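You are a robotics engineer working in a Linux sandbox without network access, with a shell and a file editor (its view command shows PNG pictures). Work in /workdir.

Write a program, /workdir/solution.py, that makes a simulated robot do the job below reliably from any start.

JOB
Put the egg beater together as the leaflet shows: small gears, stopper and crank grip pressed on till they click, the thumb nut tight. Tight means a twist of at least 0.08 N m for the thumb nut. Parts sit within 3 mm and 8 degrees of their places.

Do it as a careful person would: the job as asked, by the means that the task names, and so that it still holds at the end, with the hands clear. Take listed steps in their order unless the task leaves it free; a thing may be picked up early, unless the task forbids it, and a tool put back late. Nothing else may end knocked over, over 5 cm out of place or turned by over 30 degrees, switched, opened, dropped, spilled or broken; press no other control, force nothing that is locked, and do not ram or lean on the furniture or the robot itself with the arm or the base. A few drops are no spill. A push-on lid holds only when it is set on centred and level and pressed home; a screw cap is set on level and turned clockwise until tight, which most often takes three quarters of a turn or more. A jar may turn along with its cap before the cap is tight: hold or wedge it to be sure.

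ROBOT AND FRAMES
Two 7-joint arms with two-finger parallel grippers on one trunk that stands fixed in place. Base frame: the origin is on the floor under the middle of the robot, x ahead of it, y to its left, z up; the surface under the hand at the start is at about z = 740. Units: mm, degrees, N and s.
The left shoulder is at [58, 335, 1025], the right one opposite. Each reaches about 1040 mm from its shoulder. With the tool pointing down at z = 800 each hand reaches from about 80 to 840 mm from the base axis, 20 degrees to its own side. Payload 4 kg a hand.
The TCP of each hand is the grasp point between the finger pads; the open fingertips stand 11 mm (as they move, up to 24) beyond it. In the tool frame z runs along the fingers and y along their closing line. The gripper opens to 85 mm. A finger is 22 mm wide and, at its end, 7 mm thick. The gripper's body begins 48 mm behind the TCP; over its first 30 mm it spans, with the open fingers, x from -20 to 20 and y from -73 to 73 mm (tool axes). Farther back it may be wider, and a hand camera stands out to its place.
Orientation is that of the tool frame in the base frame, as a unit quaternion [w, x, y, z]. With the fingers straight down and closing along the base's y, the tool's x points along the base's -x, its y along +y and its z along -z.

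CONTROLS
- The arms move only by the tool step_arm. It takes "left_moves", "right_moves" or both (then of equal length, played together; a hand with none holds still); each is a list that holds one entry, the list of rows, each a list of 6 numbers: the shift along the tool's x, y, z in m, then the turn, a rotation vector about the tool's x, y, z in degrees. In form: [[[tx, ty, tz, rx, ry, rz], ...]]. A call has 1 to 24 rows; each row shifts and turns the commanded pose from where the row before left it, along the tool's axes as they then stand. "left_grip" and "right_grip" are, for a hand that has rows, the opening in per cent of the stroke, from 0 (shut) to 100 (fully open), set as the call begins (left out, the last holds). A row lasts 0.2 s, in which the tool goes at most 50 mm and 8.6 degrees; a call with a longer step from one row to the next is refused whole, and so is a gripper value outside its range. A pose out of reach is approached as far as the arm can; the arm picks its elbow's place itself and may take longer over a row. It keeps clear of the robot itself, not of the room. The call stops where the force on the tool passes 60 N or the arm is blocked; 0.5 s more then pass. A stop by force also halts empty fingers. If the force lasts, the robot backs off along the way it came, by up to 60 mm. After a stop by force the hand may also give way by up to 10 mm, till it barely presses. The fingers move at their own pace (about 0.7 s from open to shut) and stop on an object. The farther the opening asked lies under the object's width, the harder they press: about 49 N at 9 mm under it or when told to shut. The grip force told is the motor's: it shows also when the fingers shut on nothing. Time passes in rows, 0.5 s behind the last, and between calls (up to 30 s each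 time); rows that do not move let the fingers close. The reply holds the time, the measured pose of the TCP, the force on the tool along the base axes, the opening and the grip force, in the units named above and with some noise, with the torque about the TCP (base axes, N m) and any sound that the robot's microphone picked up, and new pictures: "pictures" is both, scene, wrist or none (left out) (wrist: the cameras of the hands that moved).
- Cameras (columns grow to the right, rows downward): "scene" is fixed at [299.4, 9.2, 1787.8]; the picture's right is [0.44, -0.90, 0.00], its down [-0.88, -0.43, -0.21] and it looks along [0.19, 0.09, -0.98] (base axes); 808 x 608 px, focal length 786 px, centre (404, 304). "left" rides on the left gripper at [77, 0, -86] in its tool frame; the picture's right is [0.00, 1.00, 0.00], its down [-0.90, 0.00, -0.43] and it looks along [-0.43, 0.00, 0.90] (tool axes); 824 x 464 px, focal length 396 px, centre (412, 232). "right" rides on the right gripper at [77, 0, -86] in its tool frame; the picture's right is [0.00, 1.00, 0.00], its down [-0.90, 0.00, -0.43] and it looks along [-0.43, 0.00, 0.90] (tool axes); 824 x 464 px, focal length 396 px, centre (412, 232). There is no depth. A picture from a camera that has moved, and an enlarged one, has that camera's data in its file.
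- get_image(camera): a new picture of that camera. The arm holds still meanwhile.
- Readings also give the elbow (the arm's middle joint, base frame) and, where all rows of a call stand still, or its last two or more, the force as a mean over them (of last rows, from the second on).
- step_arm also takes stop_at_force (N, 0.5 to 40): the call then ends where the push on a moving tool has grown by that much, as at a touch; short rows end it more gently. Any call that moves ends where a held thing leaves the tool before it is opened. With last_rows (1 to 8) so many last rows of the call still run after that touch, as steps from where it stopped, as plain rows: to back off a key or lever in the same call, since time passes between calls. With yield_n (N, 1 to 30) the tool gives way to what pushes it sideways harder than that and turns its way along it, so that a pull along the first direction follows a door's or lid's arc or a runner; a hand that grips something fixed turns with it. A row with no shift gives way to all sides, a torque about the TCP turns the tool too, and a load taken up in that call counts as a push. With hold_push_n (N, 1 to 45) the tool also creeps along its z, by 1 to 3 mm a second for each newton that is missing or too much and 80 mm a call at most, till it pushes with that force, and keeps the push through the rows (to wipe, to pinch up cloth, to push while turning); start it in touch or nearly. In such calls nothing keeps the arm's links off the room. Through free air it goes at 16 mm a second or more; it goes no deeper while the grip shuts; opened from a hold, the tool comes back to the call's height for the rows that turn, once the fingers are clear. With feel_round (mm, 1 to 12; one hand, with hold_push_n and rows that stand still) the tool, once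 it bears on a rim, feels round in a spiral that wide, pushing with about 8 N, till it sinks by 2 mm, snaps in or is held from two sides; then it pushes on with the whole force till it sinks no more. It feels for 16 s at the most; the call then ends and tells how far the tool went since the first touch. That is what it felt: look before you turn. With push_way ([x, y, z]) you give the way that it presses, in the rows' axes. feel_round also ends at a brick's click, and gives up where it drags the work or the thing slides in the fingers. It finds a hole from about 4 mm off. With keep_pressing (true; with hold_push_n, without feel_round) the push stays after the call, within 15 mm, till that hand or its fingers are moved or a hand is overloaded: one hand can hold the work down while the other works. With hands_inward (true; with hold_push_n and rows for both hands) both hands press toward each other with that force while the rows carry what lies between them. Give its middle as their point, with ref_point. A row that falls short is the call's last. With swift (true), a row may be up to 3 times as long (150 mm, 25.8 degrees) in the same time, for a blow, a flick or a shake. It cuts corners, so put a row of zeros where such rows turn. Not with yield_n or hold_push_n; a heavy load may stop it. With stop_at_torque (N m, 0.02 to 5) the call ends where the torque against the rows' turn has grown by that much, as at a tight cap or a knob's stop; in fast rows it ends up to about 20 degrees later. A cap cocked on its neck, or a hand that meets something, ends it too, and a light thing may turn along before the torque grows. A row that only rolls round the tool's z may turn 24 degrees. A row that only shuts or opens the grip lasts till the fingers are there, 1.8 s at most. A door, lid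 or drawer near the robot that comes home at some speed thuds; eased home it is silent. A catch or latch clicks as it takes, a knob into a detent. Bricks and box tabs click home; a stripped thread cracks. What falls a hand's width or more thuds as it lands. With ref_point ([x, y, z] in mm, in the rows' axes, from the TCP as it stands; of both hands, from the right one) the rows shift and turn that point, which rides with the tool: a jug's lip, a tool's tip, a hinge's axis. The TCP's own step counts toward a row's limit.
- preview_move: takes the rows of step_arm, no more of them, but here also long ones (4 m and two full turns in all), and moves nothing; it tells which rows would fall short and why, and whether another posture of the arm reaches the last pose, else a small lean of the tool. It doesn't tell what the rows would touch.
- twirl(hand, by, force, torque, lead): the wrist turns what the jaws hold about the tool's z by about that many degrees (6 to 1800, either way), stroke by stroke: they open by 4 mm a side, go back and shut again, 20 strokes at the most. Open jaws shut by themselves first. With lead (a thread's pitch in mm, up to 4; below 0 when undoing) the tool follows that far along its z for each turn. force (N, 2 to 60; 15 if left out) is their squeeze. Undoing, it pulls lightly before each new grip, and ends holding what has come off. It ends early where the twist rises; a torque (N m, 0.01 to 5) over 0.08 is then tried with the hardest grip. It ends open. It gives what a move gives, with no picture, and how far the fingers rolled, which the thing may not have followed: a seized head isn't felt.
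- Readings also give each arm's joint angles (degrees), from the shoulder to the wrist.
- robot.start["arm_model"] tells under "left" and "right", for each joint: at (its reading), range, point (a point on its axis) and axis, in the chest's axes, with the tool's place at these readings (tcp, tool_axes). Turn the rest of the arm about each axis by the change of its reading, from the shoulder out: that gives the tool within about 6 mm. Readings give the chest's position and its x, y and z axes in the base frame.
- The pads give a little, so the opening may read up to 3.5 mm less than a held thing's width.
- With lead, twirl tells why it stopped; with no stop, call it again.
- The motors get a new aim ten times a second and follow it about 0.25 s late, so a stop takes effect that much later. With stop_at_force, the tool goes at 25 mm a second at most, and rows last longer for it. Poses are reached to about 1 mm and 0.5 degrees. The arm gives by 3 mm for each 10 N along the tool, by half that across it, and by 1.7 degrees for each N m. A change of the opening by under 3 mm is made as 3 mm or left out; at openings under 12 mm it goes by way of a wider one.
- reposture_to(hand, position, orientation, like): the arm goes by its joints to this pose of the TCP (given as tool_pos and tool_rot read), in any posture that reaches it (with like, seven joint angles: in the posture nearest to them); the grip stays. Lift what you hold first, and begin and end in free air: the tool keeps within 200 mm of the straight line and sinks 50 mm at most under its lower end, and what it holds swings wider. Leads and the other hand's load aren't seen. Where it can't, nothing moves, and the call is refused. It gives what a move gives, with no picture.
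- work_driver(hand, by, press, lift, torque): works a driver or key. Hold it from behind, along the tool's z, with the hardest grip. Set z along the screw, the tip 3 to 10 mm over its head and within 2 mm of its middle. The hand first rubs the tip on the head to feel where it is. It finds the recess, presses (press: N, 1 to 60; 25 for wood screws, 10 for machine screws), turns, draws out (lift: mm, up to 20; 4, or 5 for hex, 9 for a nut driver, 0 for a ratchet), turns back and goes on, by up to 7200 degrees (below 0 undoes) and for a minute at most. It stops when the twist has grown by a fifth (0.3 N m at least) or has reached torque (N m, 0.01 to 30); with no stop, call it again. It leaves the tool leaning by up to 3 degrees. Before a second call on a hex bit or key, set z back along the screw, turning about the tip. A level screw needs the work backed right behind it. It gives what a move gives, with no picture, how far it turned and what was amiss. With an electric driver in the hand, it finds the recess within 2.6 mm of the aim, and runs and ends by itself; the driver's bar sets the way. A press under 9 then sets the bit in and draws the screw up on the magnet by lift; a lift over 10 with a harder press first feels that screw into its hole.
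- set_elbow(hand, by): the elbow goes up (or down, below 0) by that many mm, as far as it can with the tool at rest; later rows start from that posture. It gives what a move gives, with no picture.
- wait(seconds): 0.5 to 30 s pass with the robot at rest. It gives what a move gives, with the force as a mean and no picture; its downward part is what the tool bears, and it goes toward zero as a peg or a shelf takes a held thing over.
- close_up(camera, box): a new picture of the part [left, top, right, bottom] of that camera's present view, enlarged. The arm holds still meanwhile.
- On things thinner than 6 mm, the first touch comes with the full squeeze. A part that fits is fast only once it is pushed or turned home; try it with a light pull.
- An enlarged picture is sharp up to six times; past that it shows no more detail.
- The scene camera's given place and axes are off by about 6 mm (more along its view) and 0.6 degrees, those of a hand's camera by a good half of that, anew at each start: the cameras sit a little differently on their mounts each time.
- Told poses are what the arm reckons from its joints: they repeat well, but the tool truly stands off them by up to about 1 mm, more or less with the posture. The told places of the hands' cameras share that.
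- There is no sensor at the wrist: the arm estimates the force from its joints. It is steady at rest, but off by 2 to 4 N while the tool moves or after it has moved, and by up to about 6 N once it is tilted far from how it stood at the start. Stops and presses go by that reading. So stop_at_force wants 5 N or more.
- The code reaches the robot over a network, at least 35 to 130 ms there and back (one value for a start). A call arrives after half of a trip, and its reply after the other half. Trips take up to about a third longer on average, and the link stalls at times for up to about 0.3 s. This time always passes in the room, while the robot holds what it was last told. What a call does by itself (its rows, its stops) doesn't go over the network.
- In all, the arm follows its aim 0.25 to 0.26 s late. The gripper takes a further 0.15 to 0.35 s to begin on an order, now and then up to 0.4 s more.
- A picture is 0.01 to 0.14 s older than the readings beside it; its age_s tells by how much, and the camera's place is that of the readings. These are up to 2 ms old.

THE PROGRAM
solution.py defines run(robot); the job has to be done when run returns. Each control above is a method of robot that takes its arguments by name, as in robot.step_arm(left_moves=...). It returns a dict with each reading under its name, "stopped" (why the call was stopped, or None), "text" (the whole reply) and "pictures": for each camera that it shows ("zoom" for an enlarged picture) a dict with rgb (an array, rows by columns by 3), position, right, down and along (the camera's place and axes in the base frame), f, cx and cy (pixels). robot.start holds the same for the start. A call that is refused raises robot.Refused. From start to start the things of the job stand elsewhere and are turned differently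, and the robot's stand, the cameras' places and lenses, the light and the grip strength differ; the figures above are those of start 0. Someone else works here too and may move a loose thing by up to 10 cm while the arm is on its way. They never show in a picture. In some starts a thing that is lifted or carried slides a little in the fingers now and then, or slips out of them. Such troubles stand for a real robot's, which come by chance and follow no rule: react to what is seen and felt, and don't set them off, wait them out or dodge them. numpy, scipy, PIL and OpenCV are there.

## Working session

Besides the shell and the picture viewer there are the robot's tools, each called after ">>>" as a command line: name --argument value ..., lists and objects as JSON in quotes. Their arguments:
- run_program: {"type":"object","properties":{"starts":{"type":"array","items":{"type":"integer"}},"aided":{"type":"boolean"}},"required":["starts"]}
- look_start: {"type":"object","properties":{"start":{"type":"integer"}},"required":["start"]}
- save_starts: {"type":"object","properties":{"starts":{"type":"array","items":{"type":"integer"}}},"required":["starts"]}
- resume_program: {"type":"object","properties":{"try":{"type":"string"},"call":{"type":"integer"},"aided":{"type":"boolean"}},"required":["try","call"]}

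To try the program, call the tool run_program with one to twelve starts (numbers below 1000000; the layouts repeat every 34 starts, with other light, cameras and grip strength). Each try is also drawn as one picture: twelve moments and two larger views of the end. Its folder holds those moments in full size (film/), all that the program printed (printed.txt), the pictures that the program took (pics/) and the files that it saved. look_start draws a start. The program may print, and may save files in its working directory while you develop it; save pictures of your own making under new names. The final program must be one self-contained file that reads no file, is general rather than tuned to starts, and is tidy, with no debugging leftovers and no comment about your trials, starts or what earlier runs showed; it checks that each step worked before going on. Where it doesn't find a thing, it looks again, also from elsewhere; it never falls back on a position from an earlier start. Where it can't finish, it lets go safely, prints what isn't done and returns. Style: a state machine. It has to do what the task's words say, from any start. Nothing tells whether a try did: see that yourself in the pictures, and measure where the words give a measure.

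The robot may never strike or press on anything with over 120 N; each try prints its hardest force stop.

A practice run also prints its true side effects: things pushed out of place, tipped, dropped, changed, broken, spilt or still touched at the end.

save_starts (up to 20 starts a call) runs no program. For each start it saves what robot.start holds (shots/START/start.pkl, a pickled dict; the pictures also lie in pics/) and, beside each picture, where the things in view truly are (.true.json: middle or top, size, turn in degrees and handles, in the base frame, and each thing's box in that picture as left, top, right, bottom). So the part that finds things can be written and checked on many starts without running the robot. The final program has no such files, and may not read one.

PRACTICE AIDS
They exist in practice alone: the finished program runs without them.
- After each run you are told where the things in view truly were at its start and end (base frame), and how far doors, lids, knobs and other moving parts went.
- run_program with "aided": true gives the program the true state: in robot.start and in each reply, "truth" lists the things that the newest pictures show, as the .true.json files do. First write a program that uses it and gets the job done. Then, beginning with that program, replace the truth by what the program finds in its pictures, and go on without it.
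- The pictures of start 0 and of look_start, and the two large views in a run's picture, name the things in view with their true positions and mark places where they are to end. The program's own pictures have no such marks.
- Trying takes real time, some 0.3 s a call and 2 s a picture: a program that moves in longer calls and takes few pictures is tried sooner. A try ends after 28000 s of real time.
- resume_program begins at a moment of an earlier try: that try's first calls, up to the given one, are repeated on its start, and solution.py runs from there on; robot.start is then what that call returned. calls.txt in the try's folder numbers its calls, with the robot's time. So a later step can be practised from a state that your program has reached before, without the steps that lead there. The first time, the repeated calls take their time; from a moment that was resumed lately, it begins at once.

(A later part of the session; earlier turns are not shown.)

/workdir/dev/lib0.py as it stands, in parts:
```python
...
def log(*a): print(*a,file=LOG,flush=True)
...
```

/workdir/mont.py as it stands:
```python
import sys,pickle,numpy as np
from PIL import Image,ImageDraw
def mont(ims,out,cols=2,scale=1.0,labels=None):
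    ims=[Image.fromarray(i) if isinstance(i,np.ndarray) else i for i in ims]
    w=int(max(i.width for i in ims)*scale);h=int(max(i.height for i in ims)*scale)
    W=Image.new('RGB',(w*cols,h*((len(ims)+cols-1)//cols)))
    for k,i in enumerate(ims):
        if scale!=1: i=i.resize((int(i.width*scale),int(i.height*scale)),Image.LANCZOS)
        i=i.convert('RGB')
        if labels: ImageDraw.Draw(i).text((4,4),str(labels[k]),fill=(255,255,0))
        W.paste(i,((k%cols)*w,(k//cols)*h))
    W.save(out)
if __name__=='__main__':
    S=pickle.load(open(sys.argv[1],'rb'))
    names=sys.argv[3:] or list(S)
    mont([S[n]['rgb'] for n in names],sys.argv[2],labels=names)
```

View /workdir/v/m0.png

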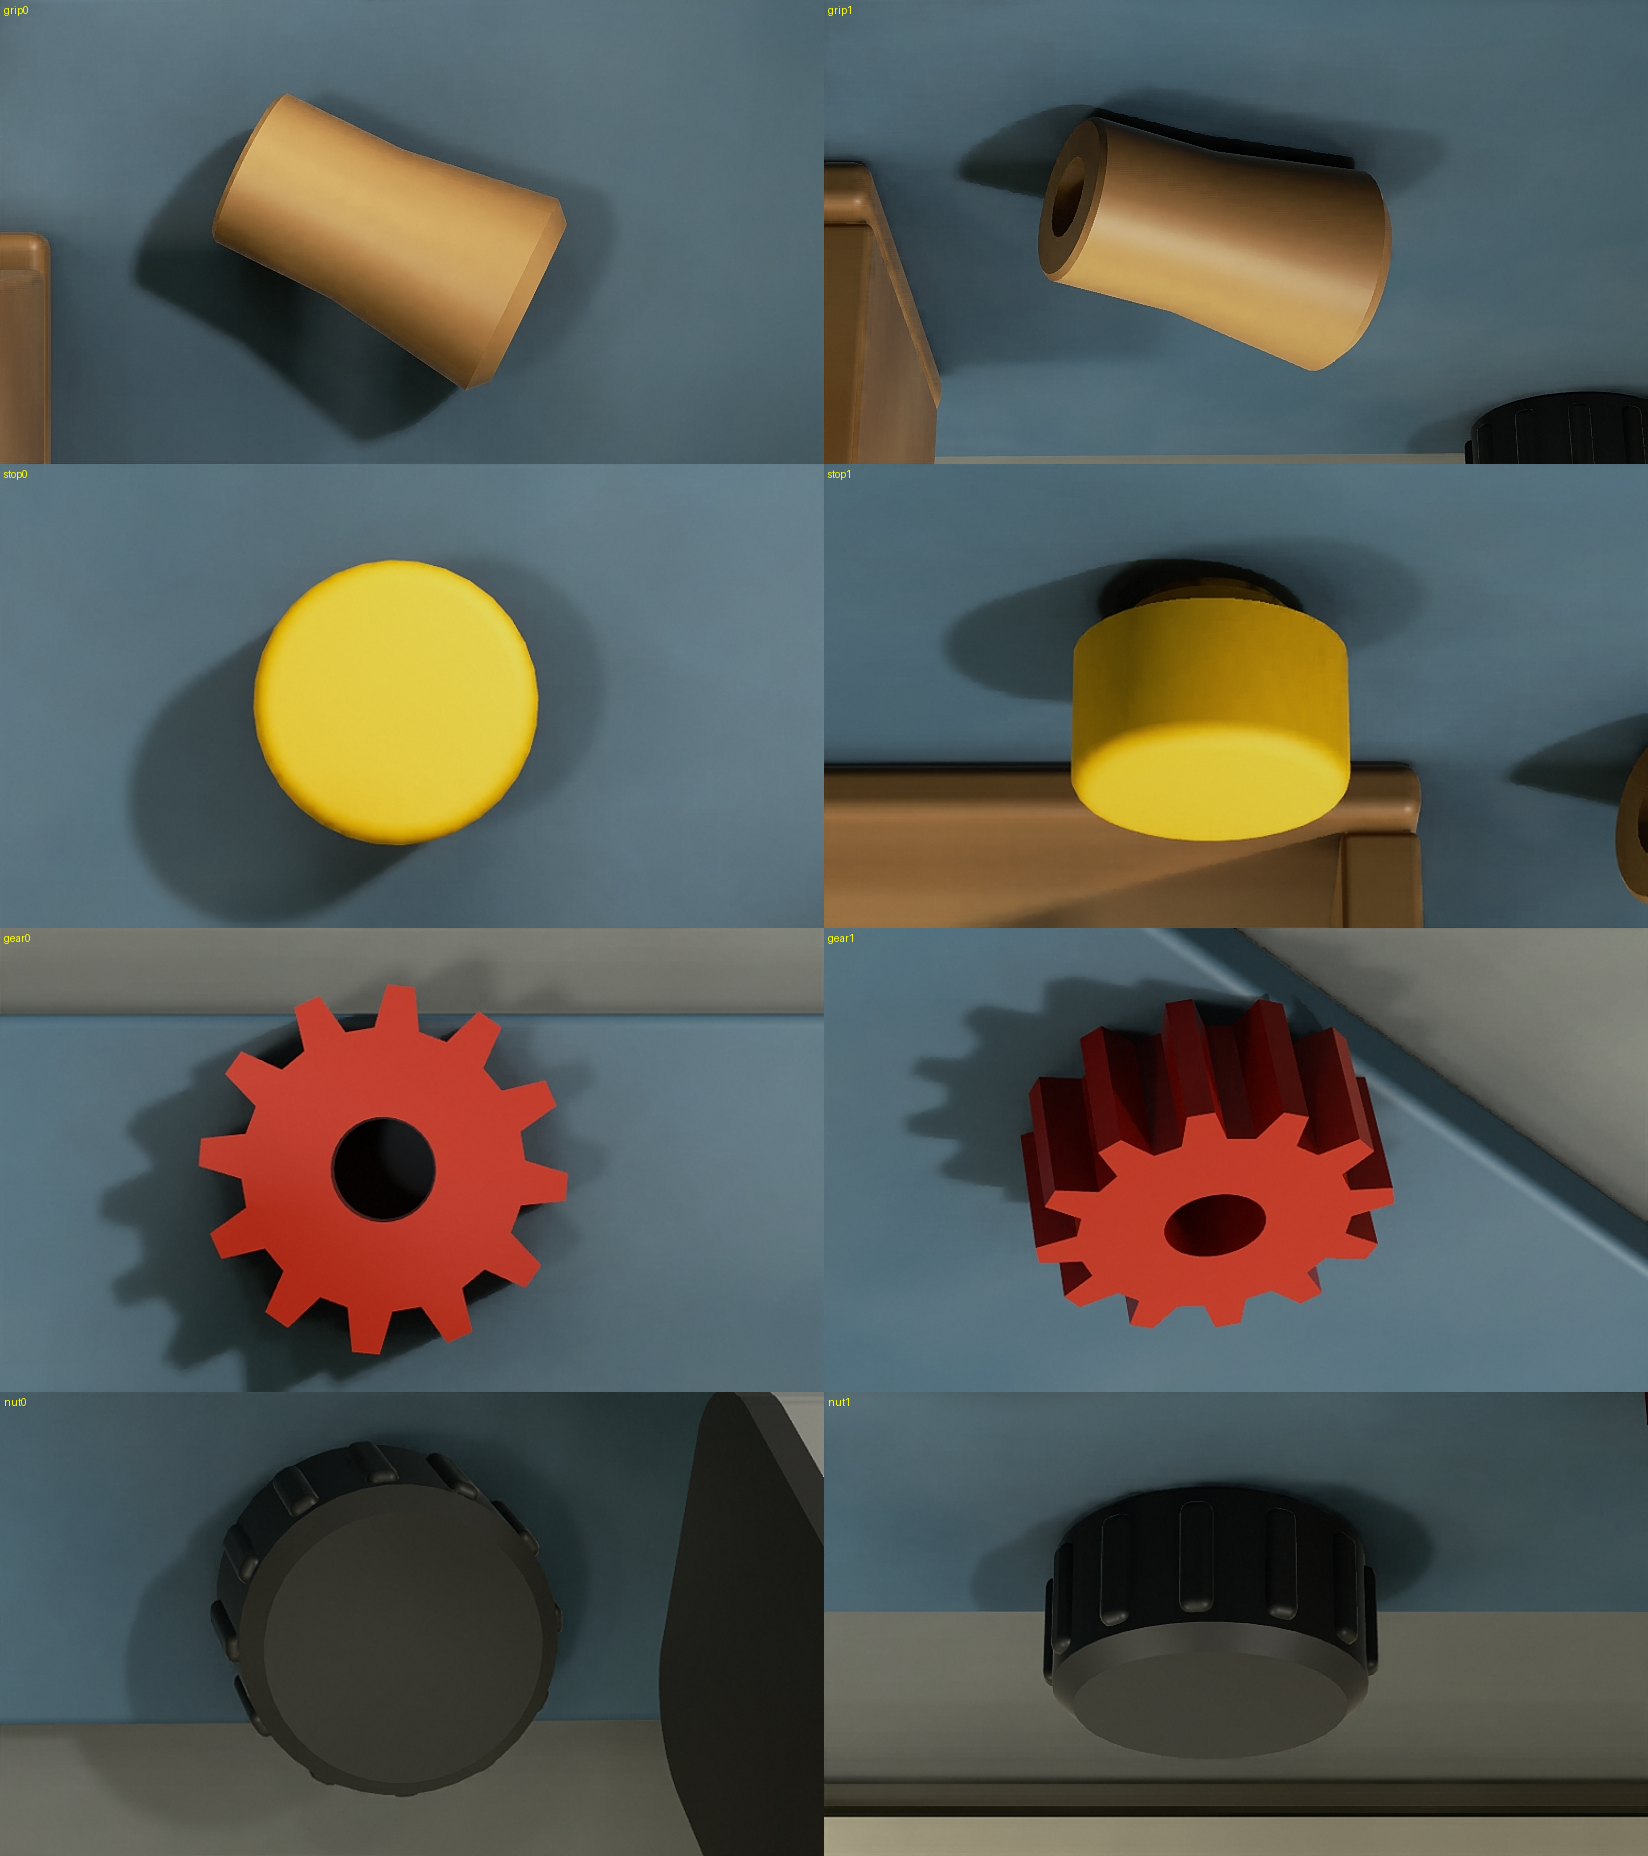

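View /workdir/v/m1.png

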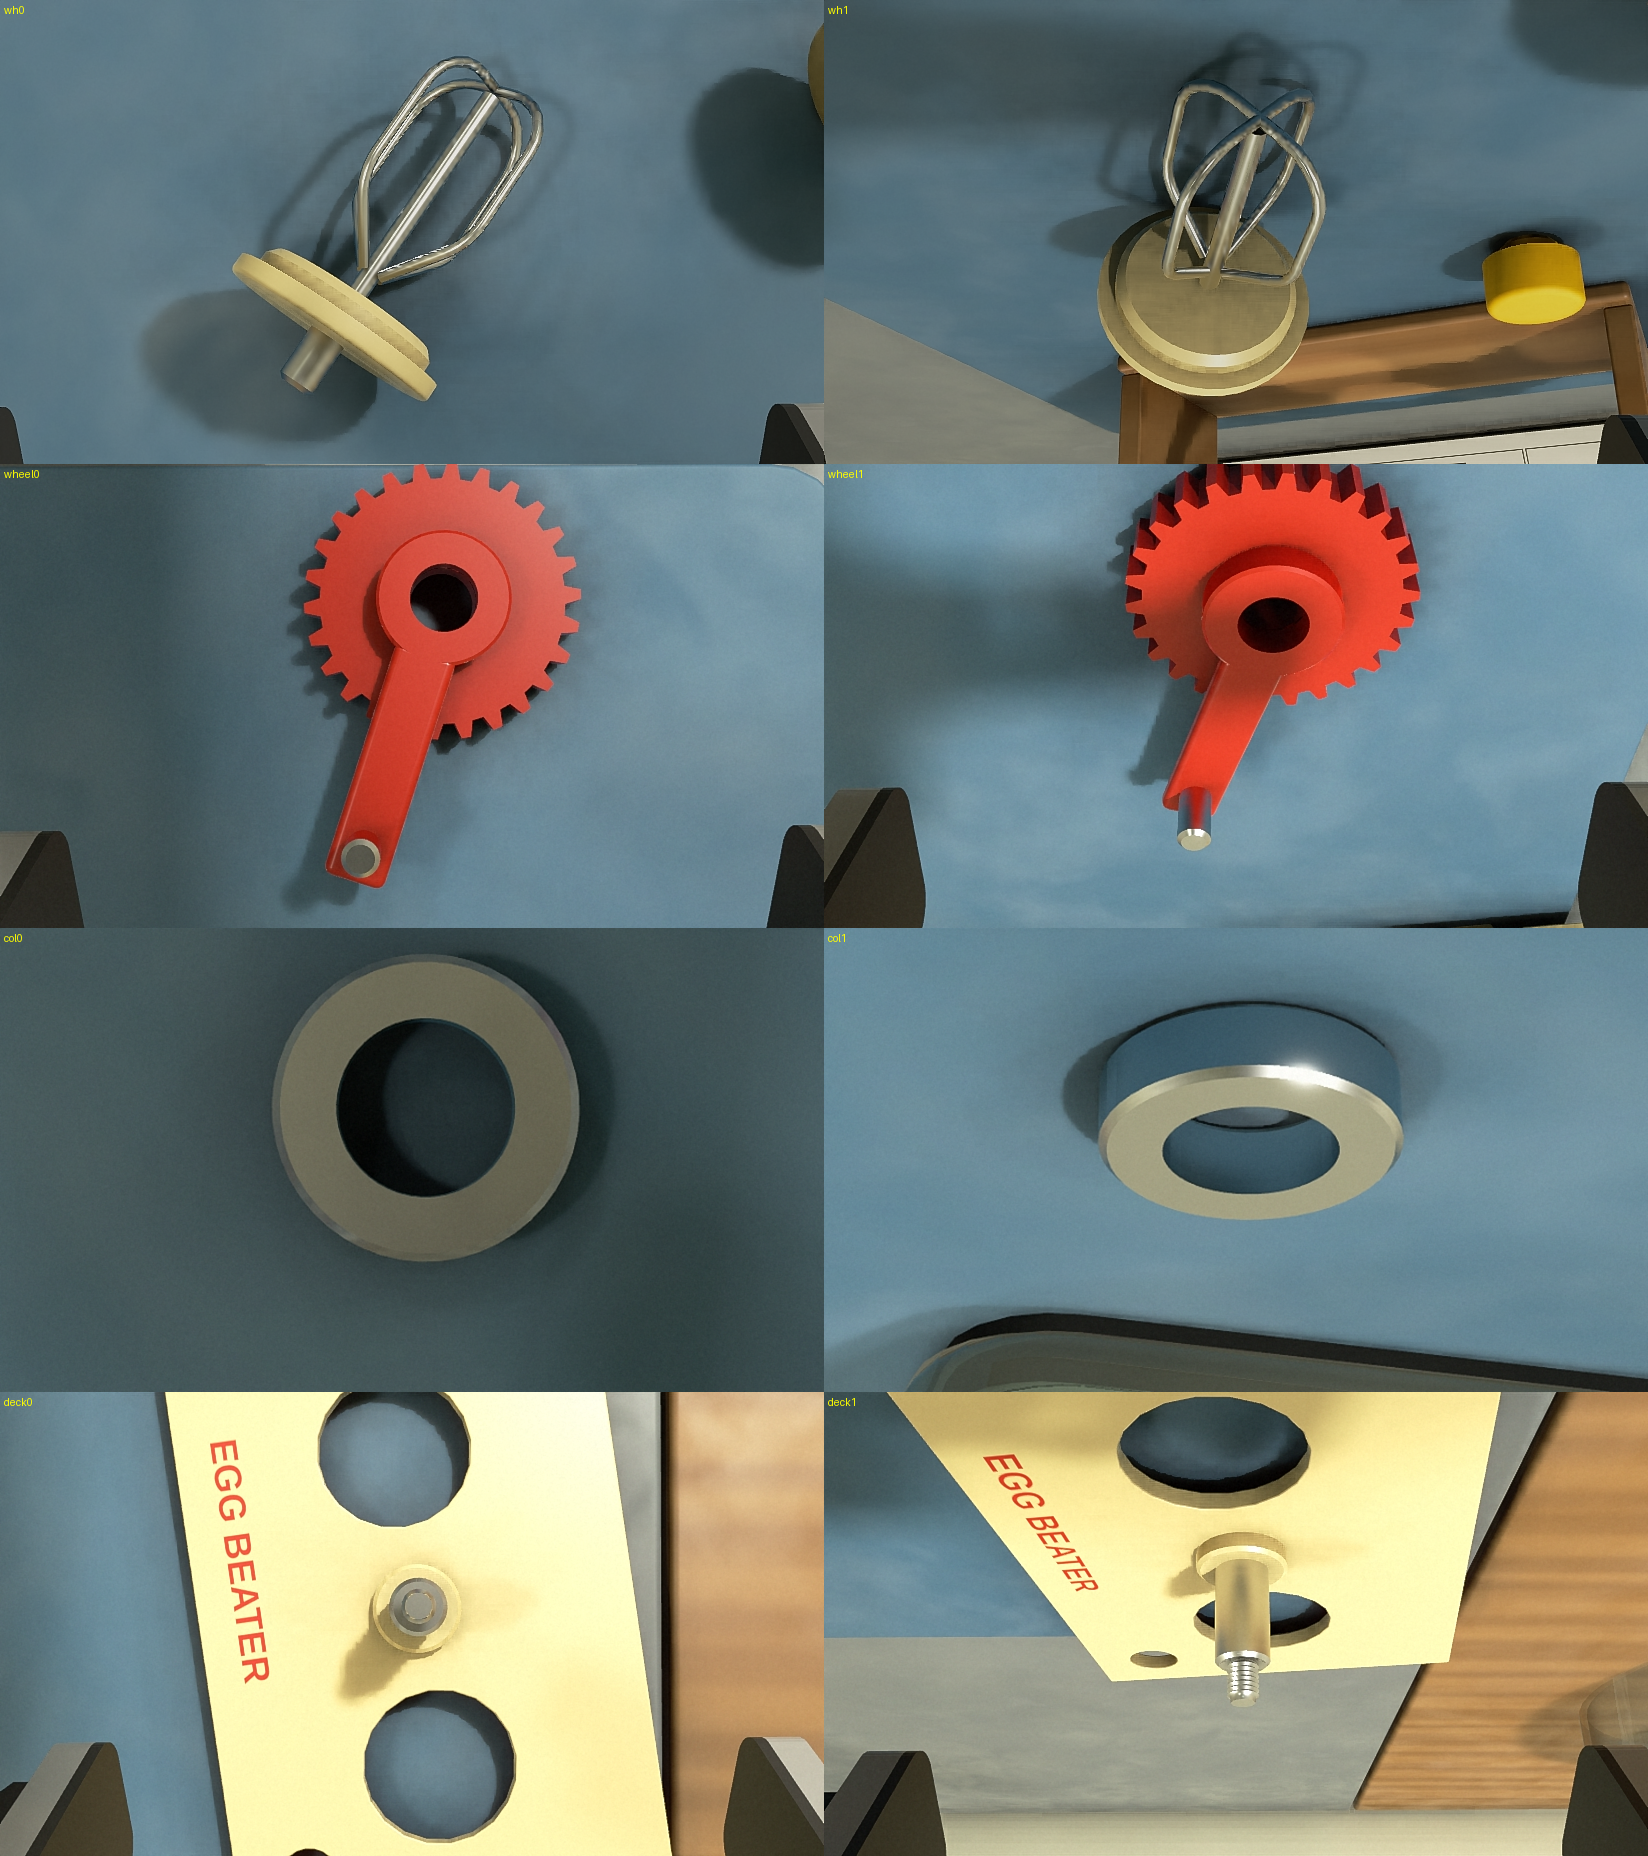

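View /workdir/v/m2.png

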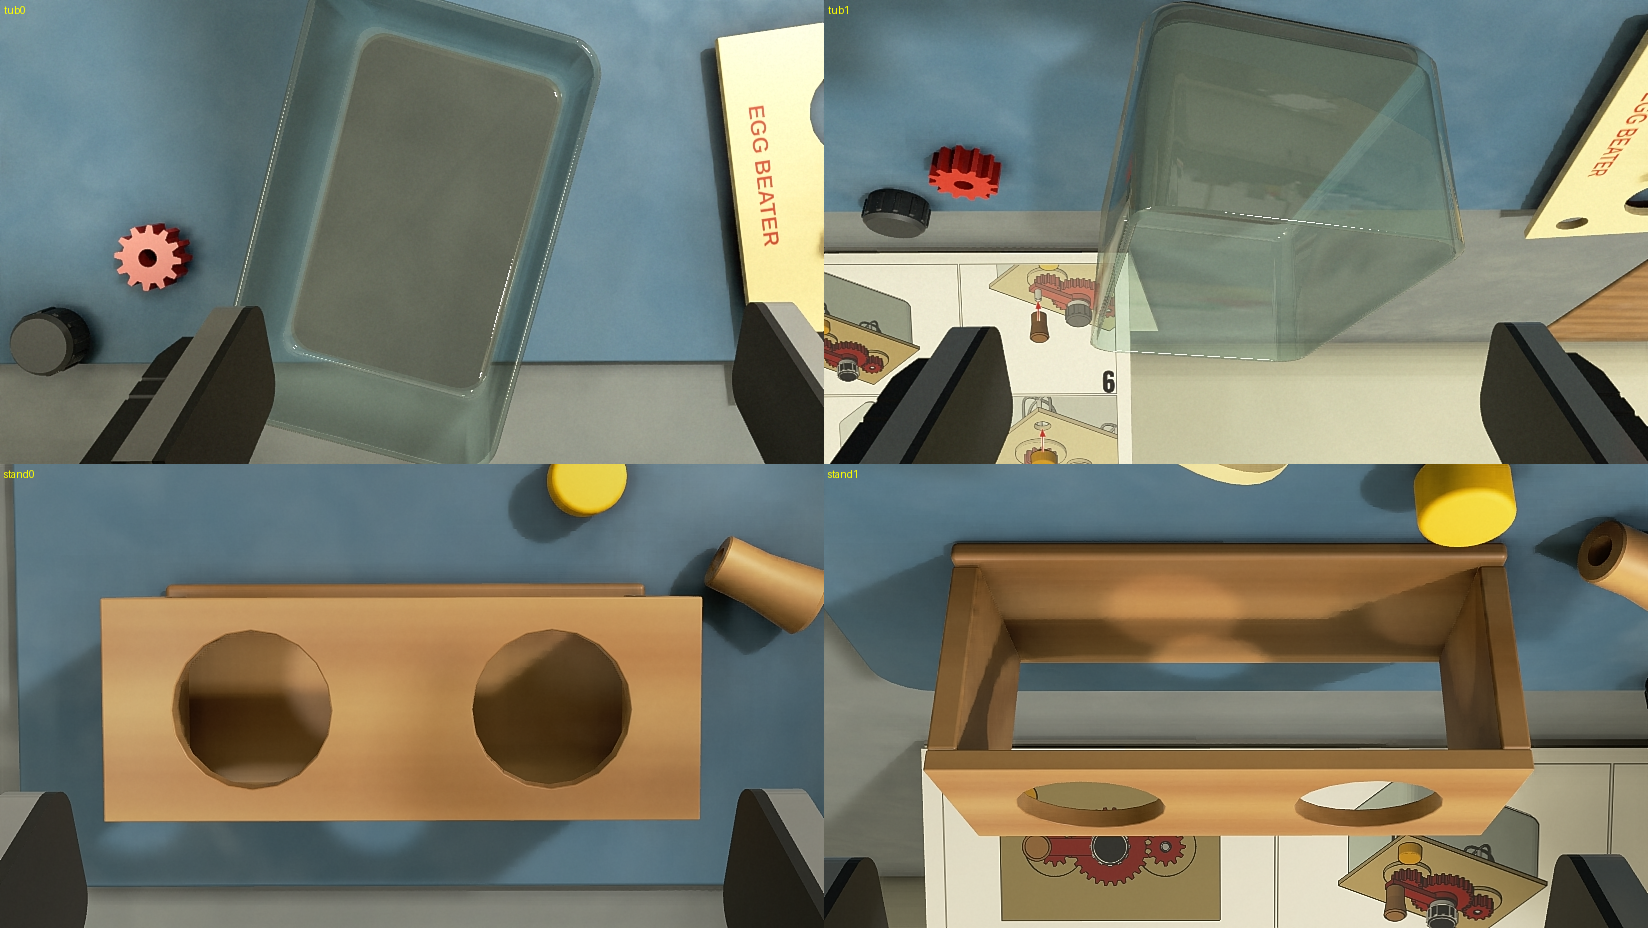

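```bash
cd /workdir
python3 - <<'E'
import re
t=open('runs/006_start8/log.txt').read()
for blk in re.split(r'\n(?=\w+ \d time)',t):
    n=blk.split()[0]; h='left' if n in('wheel','col','deck','tub') else 'right'
    g=lambda k: re.search(h+'_'+k+r': (.*)',blk).group(1)
    extra=[l for l in blk.split('\n')[1:] if not re.match(r'(left|right)_|chest',l)]
    print(blk.split()[:2],g('tool_pos'),g('joint angles'),g('elbow'),extra)
E
python3 - <<'E'
import pickle,numpy as np
for s in range(0,34,4):
    st=pickle.load(open(f'/workdir/shots/{s}/start.pkl','rb'))
    print(s,st['left_joint angles'],st['right_joint angles'],st['pictures']['left']['f'],st['pictures']['right']['f'],st['pictures']['left']['rgb'].shape)
E
```

```text
['grip', '0'] [603.0, -72.1, 871.5] [18.2, 77.2, -41.3, 10.5, 28.9, 117.0, 151.7] [451.0, -209.1, 1122.0] ['right hand out of reach, approached as far as the arm can: row 7 (row 7: joint 6 at its end (1 is at the shoulder); short by 7.0 mm and 1.0 degrees)', "right joints allow a turn about the tool's z of: [330.0, -20.0]"]
['grip', '1'] [479.9, -69.4, 837.3] [38.3, 35.7, -15.0, 125.8, 104.5, 38.5, 33.6] [255.0, -182.8, 1366.9] ["right joints allow a turn about the tool's z of: [210.0, -220.0]"]
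['stop', '0'] [573.4, -127.7, 866.4] [6.3, 67.0, -39.9, 40.7, 23.3, 102.4, 148.3] [443.9, -295.0, 1193.0] ["right joints allow a turn about the tool's z of: [350.0, -30.0]"]
['stop', '1'] [445.5, -128.7, 835.7] [26.7, 35.5, -27.4, 137.7, 114.3, 47.9, 24.1] [279.0, -226.9, 1369.0] ["right joints allow a turn about the tool's z of: [210.0, -220.0]"]
['gear', '0'] [384.3, -228.4, 863.2] [-15.9, 45.3, -46.3, 98.3, 20.5, 73.0, 142.3] [342.0, -418.0, 1323.8] ["right joints allow a turn about the tool's z of: [360.0, -80.0]"]
['gear', '1'] [325.1, -293.1, 841.5] [-74.2, 55.3, -86.5, 144.9, 73.3, 34.3, 159.8] [142.0, -662.0, 1270.0] ['right hand out of reach, approached as far as the arm can: row 9 (row 9: joint 4 at its end (1 is at the shoulder); short by 7.0 mm and 4.0 degrees)', "right joints allow a turn about the tool's z of: [360.0, -20.0]"]
['nut', '0'] [620.8, -72.2, 891.5] [18.3, 76.1, -51.9, 8.7, 40.8, 116.5, 151.6] [449.0, -210.0, 1131.0] ['right hand out of reach, approached as far as the arm can: row 9 (row 9: joint 6 at its end (1 is at the shoulder); short by 11.0 mm and 1.0 degrees)', "right joints allow a turn about the tool's z of: [330.0, -20.0]"]
['nut', '1'] [570.4, -17.0, 836.1] [26.0, 45.4, -28.7, 106.5, 96.3, 45.0, 55.7] [330.0, -204.9, 1321.8] ["right joints allow a turn about the tool's z of: [230.0, -120.0]"]
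['wh', '0'] [496.8, -178.7, 876.5] [-8.4, 59.6, -53.9, 68.8, 29.4, 92.2, 138.7] [414.9, -389.9, 1241.9] ["right joints allow a turn about the tool's z of: [360.0, -60.0]"]
['wh', '1'] [379.0, -141.5, 845.4] [56.1, 31.5, -8.6, 133.1, 76.8, 45.9, 22.5] [186.8, -150.8, 1384.1] ["right joints allow a turn about the tool's z of: [230.0, -150.0]"]
['stand', '0'] [614.0, -183.3, 955.6] [9.9, 64.1, -14.1, 21.0, 6.3, 117.3, 163.0] [432.9, -270.0, 1209.8] ['right hand out of reach, approached as far as the arm can: row 7 (row 7: joint 6 at its end (1 is at the shoulder); short by 28.0 mm and 3.0 degrees)', "right joints allow a turn about the tool's z of: [340.0, -10.0]"]
['stand', '1'] [459.9, -186.9, 885.8] [85.6, 35.1, 71.5, 142.3, 47.4, -20.1, 100.0] [88.0, -84.0, 1365.0] ["right joints allow a turn about the tool's z of: [360.0, -100.0]"]
['wheel', '0'] [424.2, 310.6, 872.7] [-29.9, 53.5, -59.4, 91.0, 33.0, 85.2, 142.8] [346.1, 503.8, 1279.1] ["left joints allow a turn about the tool's z of: [60.0, -360.0]"]
['wheel', '1'] [343.3, 311.4, 854.8] [-46.5, 21.3, -63.7, 144.7, 69.5, 24.0, 102.6] [155.0, 443.1, 1419.1] ['left hand out of reach, approached as far as the arm can: row 6 (row 6: joint 4 at its end (1 is at the shoulder); short by 5.0 mm and 2.0 degrees)', "left joints allow a turn about the tool's z of: [90.0, -310.0]"]
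['col', '0'] [505.4, 167.8, 860.1] [-8.5, 64.8, -60.5, 66.5, 35.6, 94.2, 134.8] [433.0, 395.1, 1209.2] ["left joints allow a turn about the tool's z of: [50.0, -360.0]"]
['col', '1'] [390.5, 166.4, 832.2] [11.4, 36.0, -47.0, 144.6, 107.6, 52.4, 28.9] [300.0, 289.0, 1368.2] ['left hand out of reach, approached as far as the arm can: row 9 (row 9: joint 4 at its end (1 is at the shoulder); short by 13.0 mm and 6.0 degrees)', "left joints allow a turn about the tool's z of: [150.0, -210.0]"]
['deck', '0'] [633.2, 375.3, 883.2] [-10.3, 73.9, -49.7, 21.1, 44.8, 117.6, 173.5] [455.0, 409.9, 1145.9] ["left joints allow a turn about the tool's z of: [0.0, -360.0]"]
['deck', '1'] [506.0, 376.5, 853.7] [-56.8, 52.1, -70.5, 140.4, 128.9, 49.5, 72.7] [231.9, 610.1, 1287.9] ["left joints allow a turn about the tool's z of: [150.0, -280.0]"]
['tub', '0'] [618.5, 199.0, 963.0] [6.0, 64.7, -33.2, 21.2, 23.0, 117.8, 160.2] [436.9, 297.0, 1208.0] ['left hand out of reach, approached as far as the arm can: row 6 (row 6: joint 6 at its end (1 is at the shoulder); short by 39.0 mm and 4.0 degrees)', "left joints allow a turn about the tool's z of: [10.0, -350.0]"]
['tub', '1'] [455.8, 165.0, 891.9] [17.0, 22.7, -28.7, 138.1, 107.7, 37.4, 38.5] [214.1, 288.8, 1413.9] ["left joints allow a turn about the tool's z of: [140.0, -220.0]", '']
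0 [-21.8, 37.5, -68.2, 81.7, 34.7, 83.7, 134.1] [-10.8, 18.0, -48.7, 80.8, 13.5, 87.1, 143.0] 395.7 395.7 (464, 824, 3)
4 [3.8, 19.0, -34.5, 75.9, 10.6, 88.2, 142.9] [-29.9, 33.9, -68.0, 89.0, 31.9, 78.7, 139.2] 395.7 395.7 (464, 824, 3)
8 [-22.3, 36.5, -68.1, 80.9, 33.7, 84.7, 135.3] [-19.3, 19.6, -57.9, 87.4, 16.7, 82.1, 140.6] 395.7 395.7 (464, 824, 3)
12 [-10.3, 26.6, -41.7, 79.0, 17.5, 81.0, 148.9] [-25.4, 18.3, -61.7, 89.3, 16.2, 82.0, 142.7] 395.7 395.7 (464, 824, 3)
16 [18.9, 34.9, -21.3, 51.5, 12.0, 95.4, 144.5] [40.4, 19.0, 64.5, 84.8, -17.2, 86.9, -156.2] 395.7 395.7 (464, 824, 3)
20 [39.6, 17.4, -5.1, 83.4, 1.7, 79.1, 135.1] [7.1, 21.1, 42.9, 89.0, -14.7, 75.6, -142.5] 395.7 395.7 (464, 824, 3)
24 [-4.1, 13.6, -34.2, 83.7, 7.6, 85.0, 150.0] [-12.7, 15.9, -45.9, 86.8, 11.4, 82.2, 146.3] 395.7 395.7 (464, 824, 3)
28 [13.6, 20.9, -25.8, 72.2, 8.9, 88.8, 141.9] [28.4, 38.9, 69.4, 80.3, -36.2, 85.0, -140.5] 395.7 395.7 (464, 824, 3)
32 [10.8, 19.9, -26.3, 79.7, 8.8, 82.5, 143.2] [-18.1, 15.4, -50.2, 89.8, 11.9, 80.3, 147.0] 395.7 395.7 (464, 824, 3)
```

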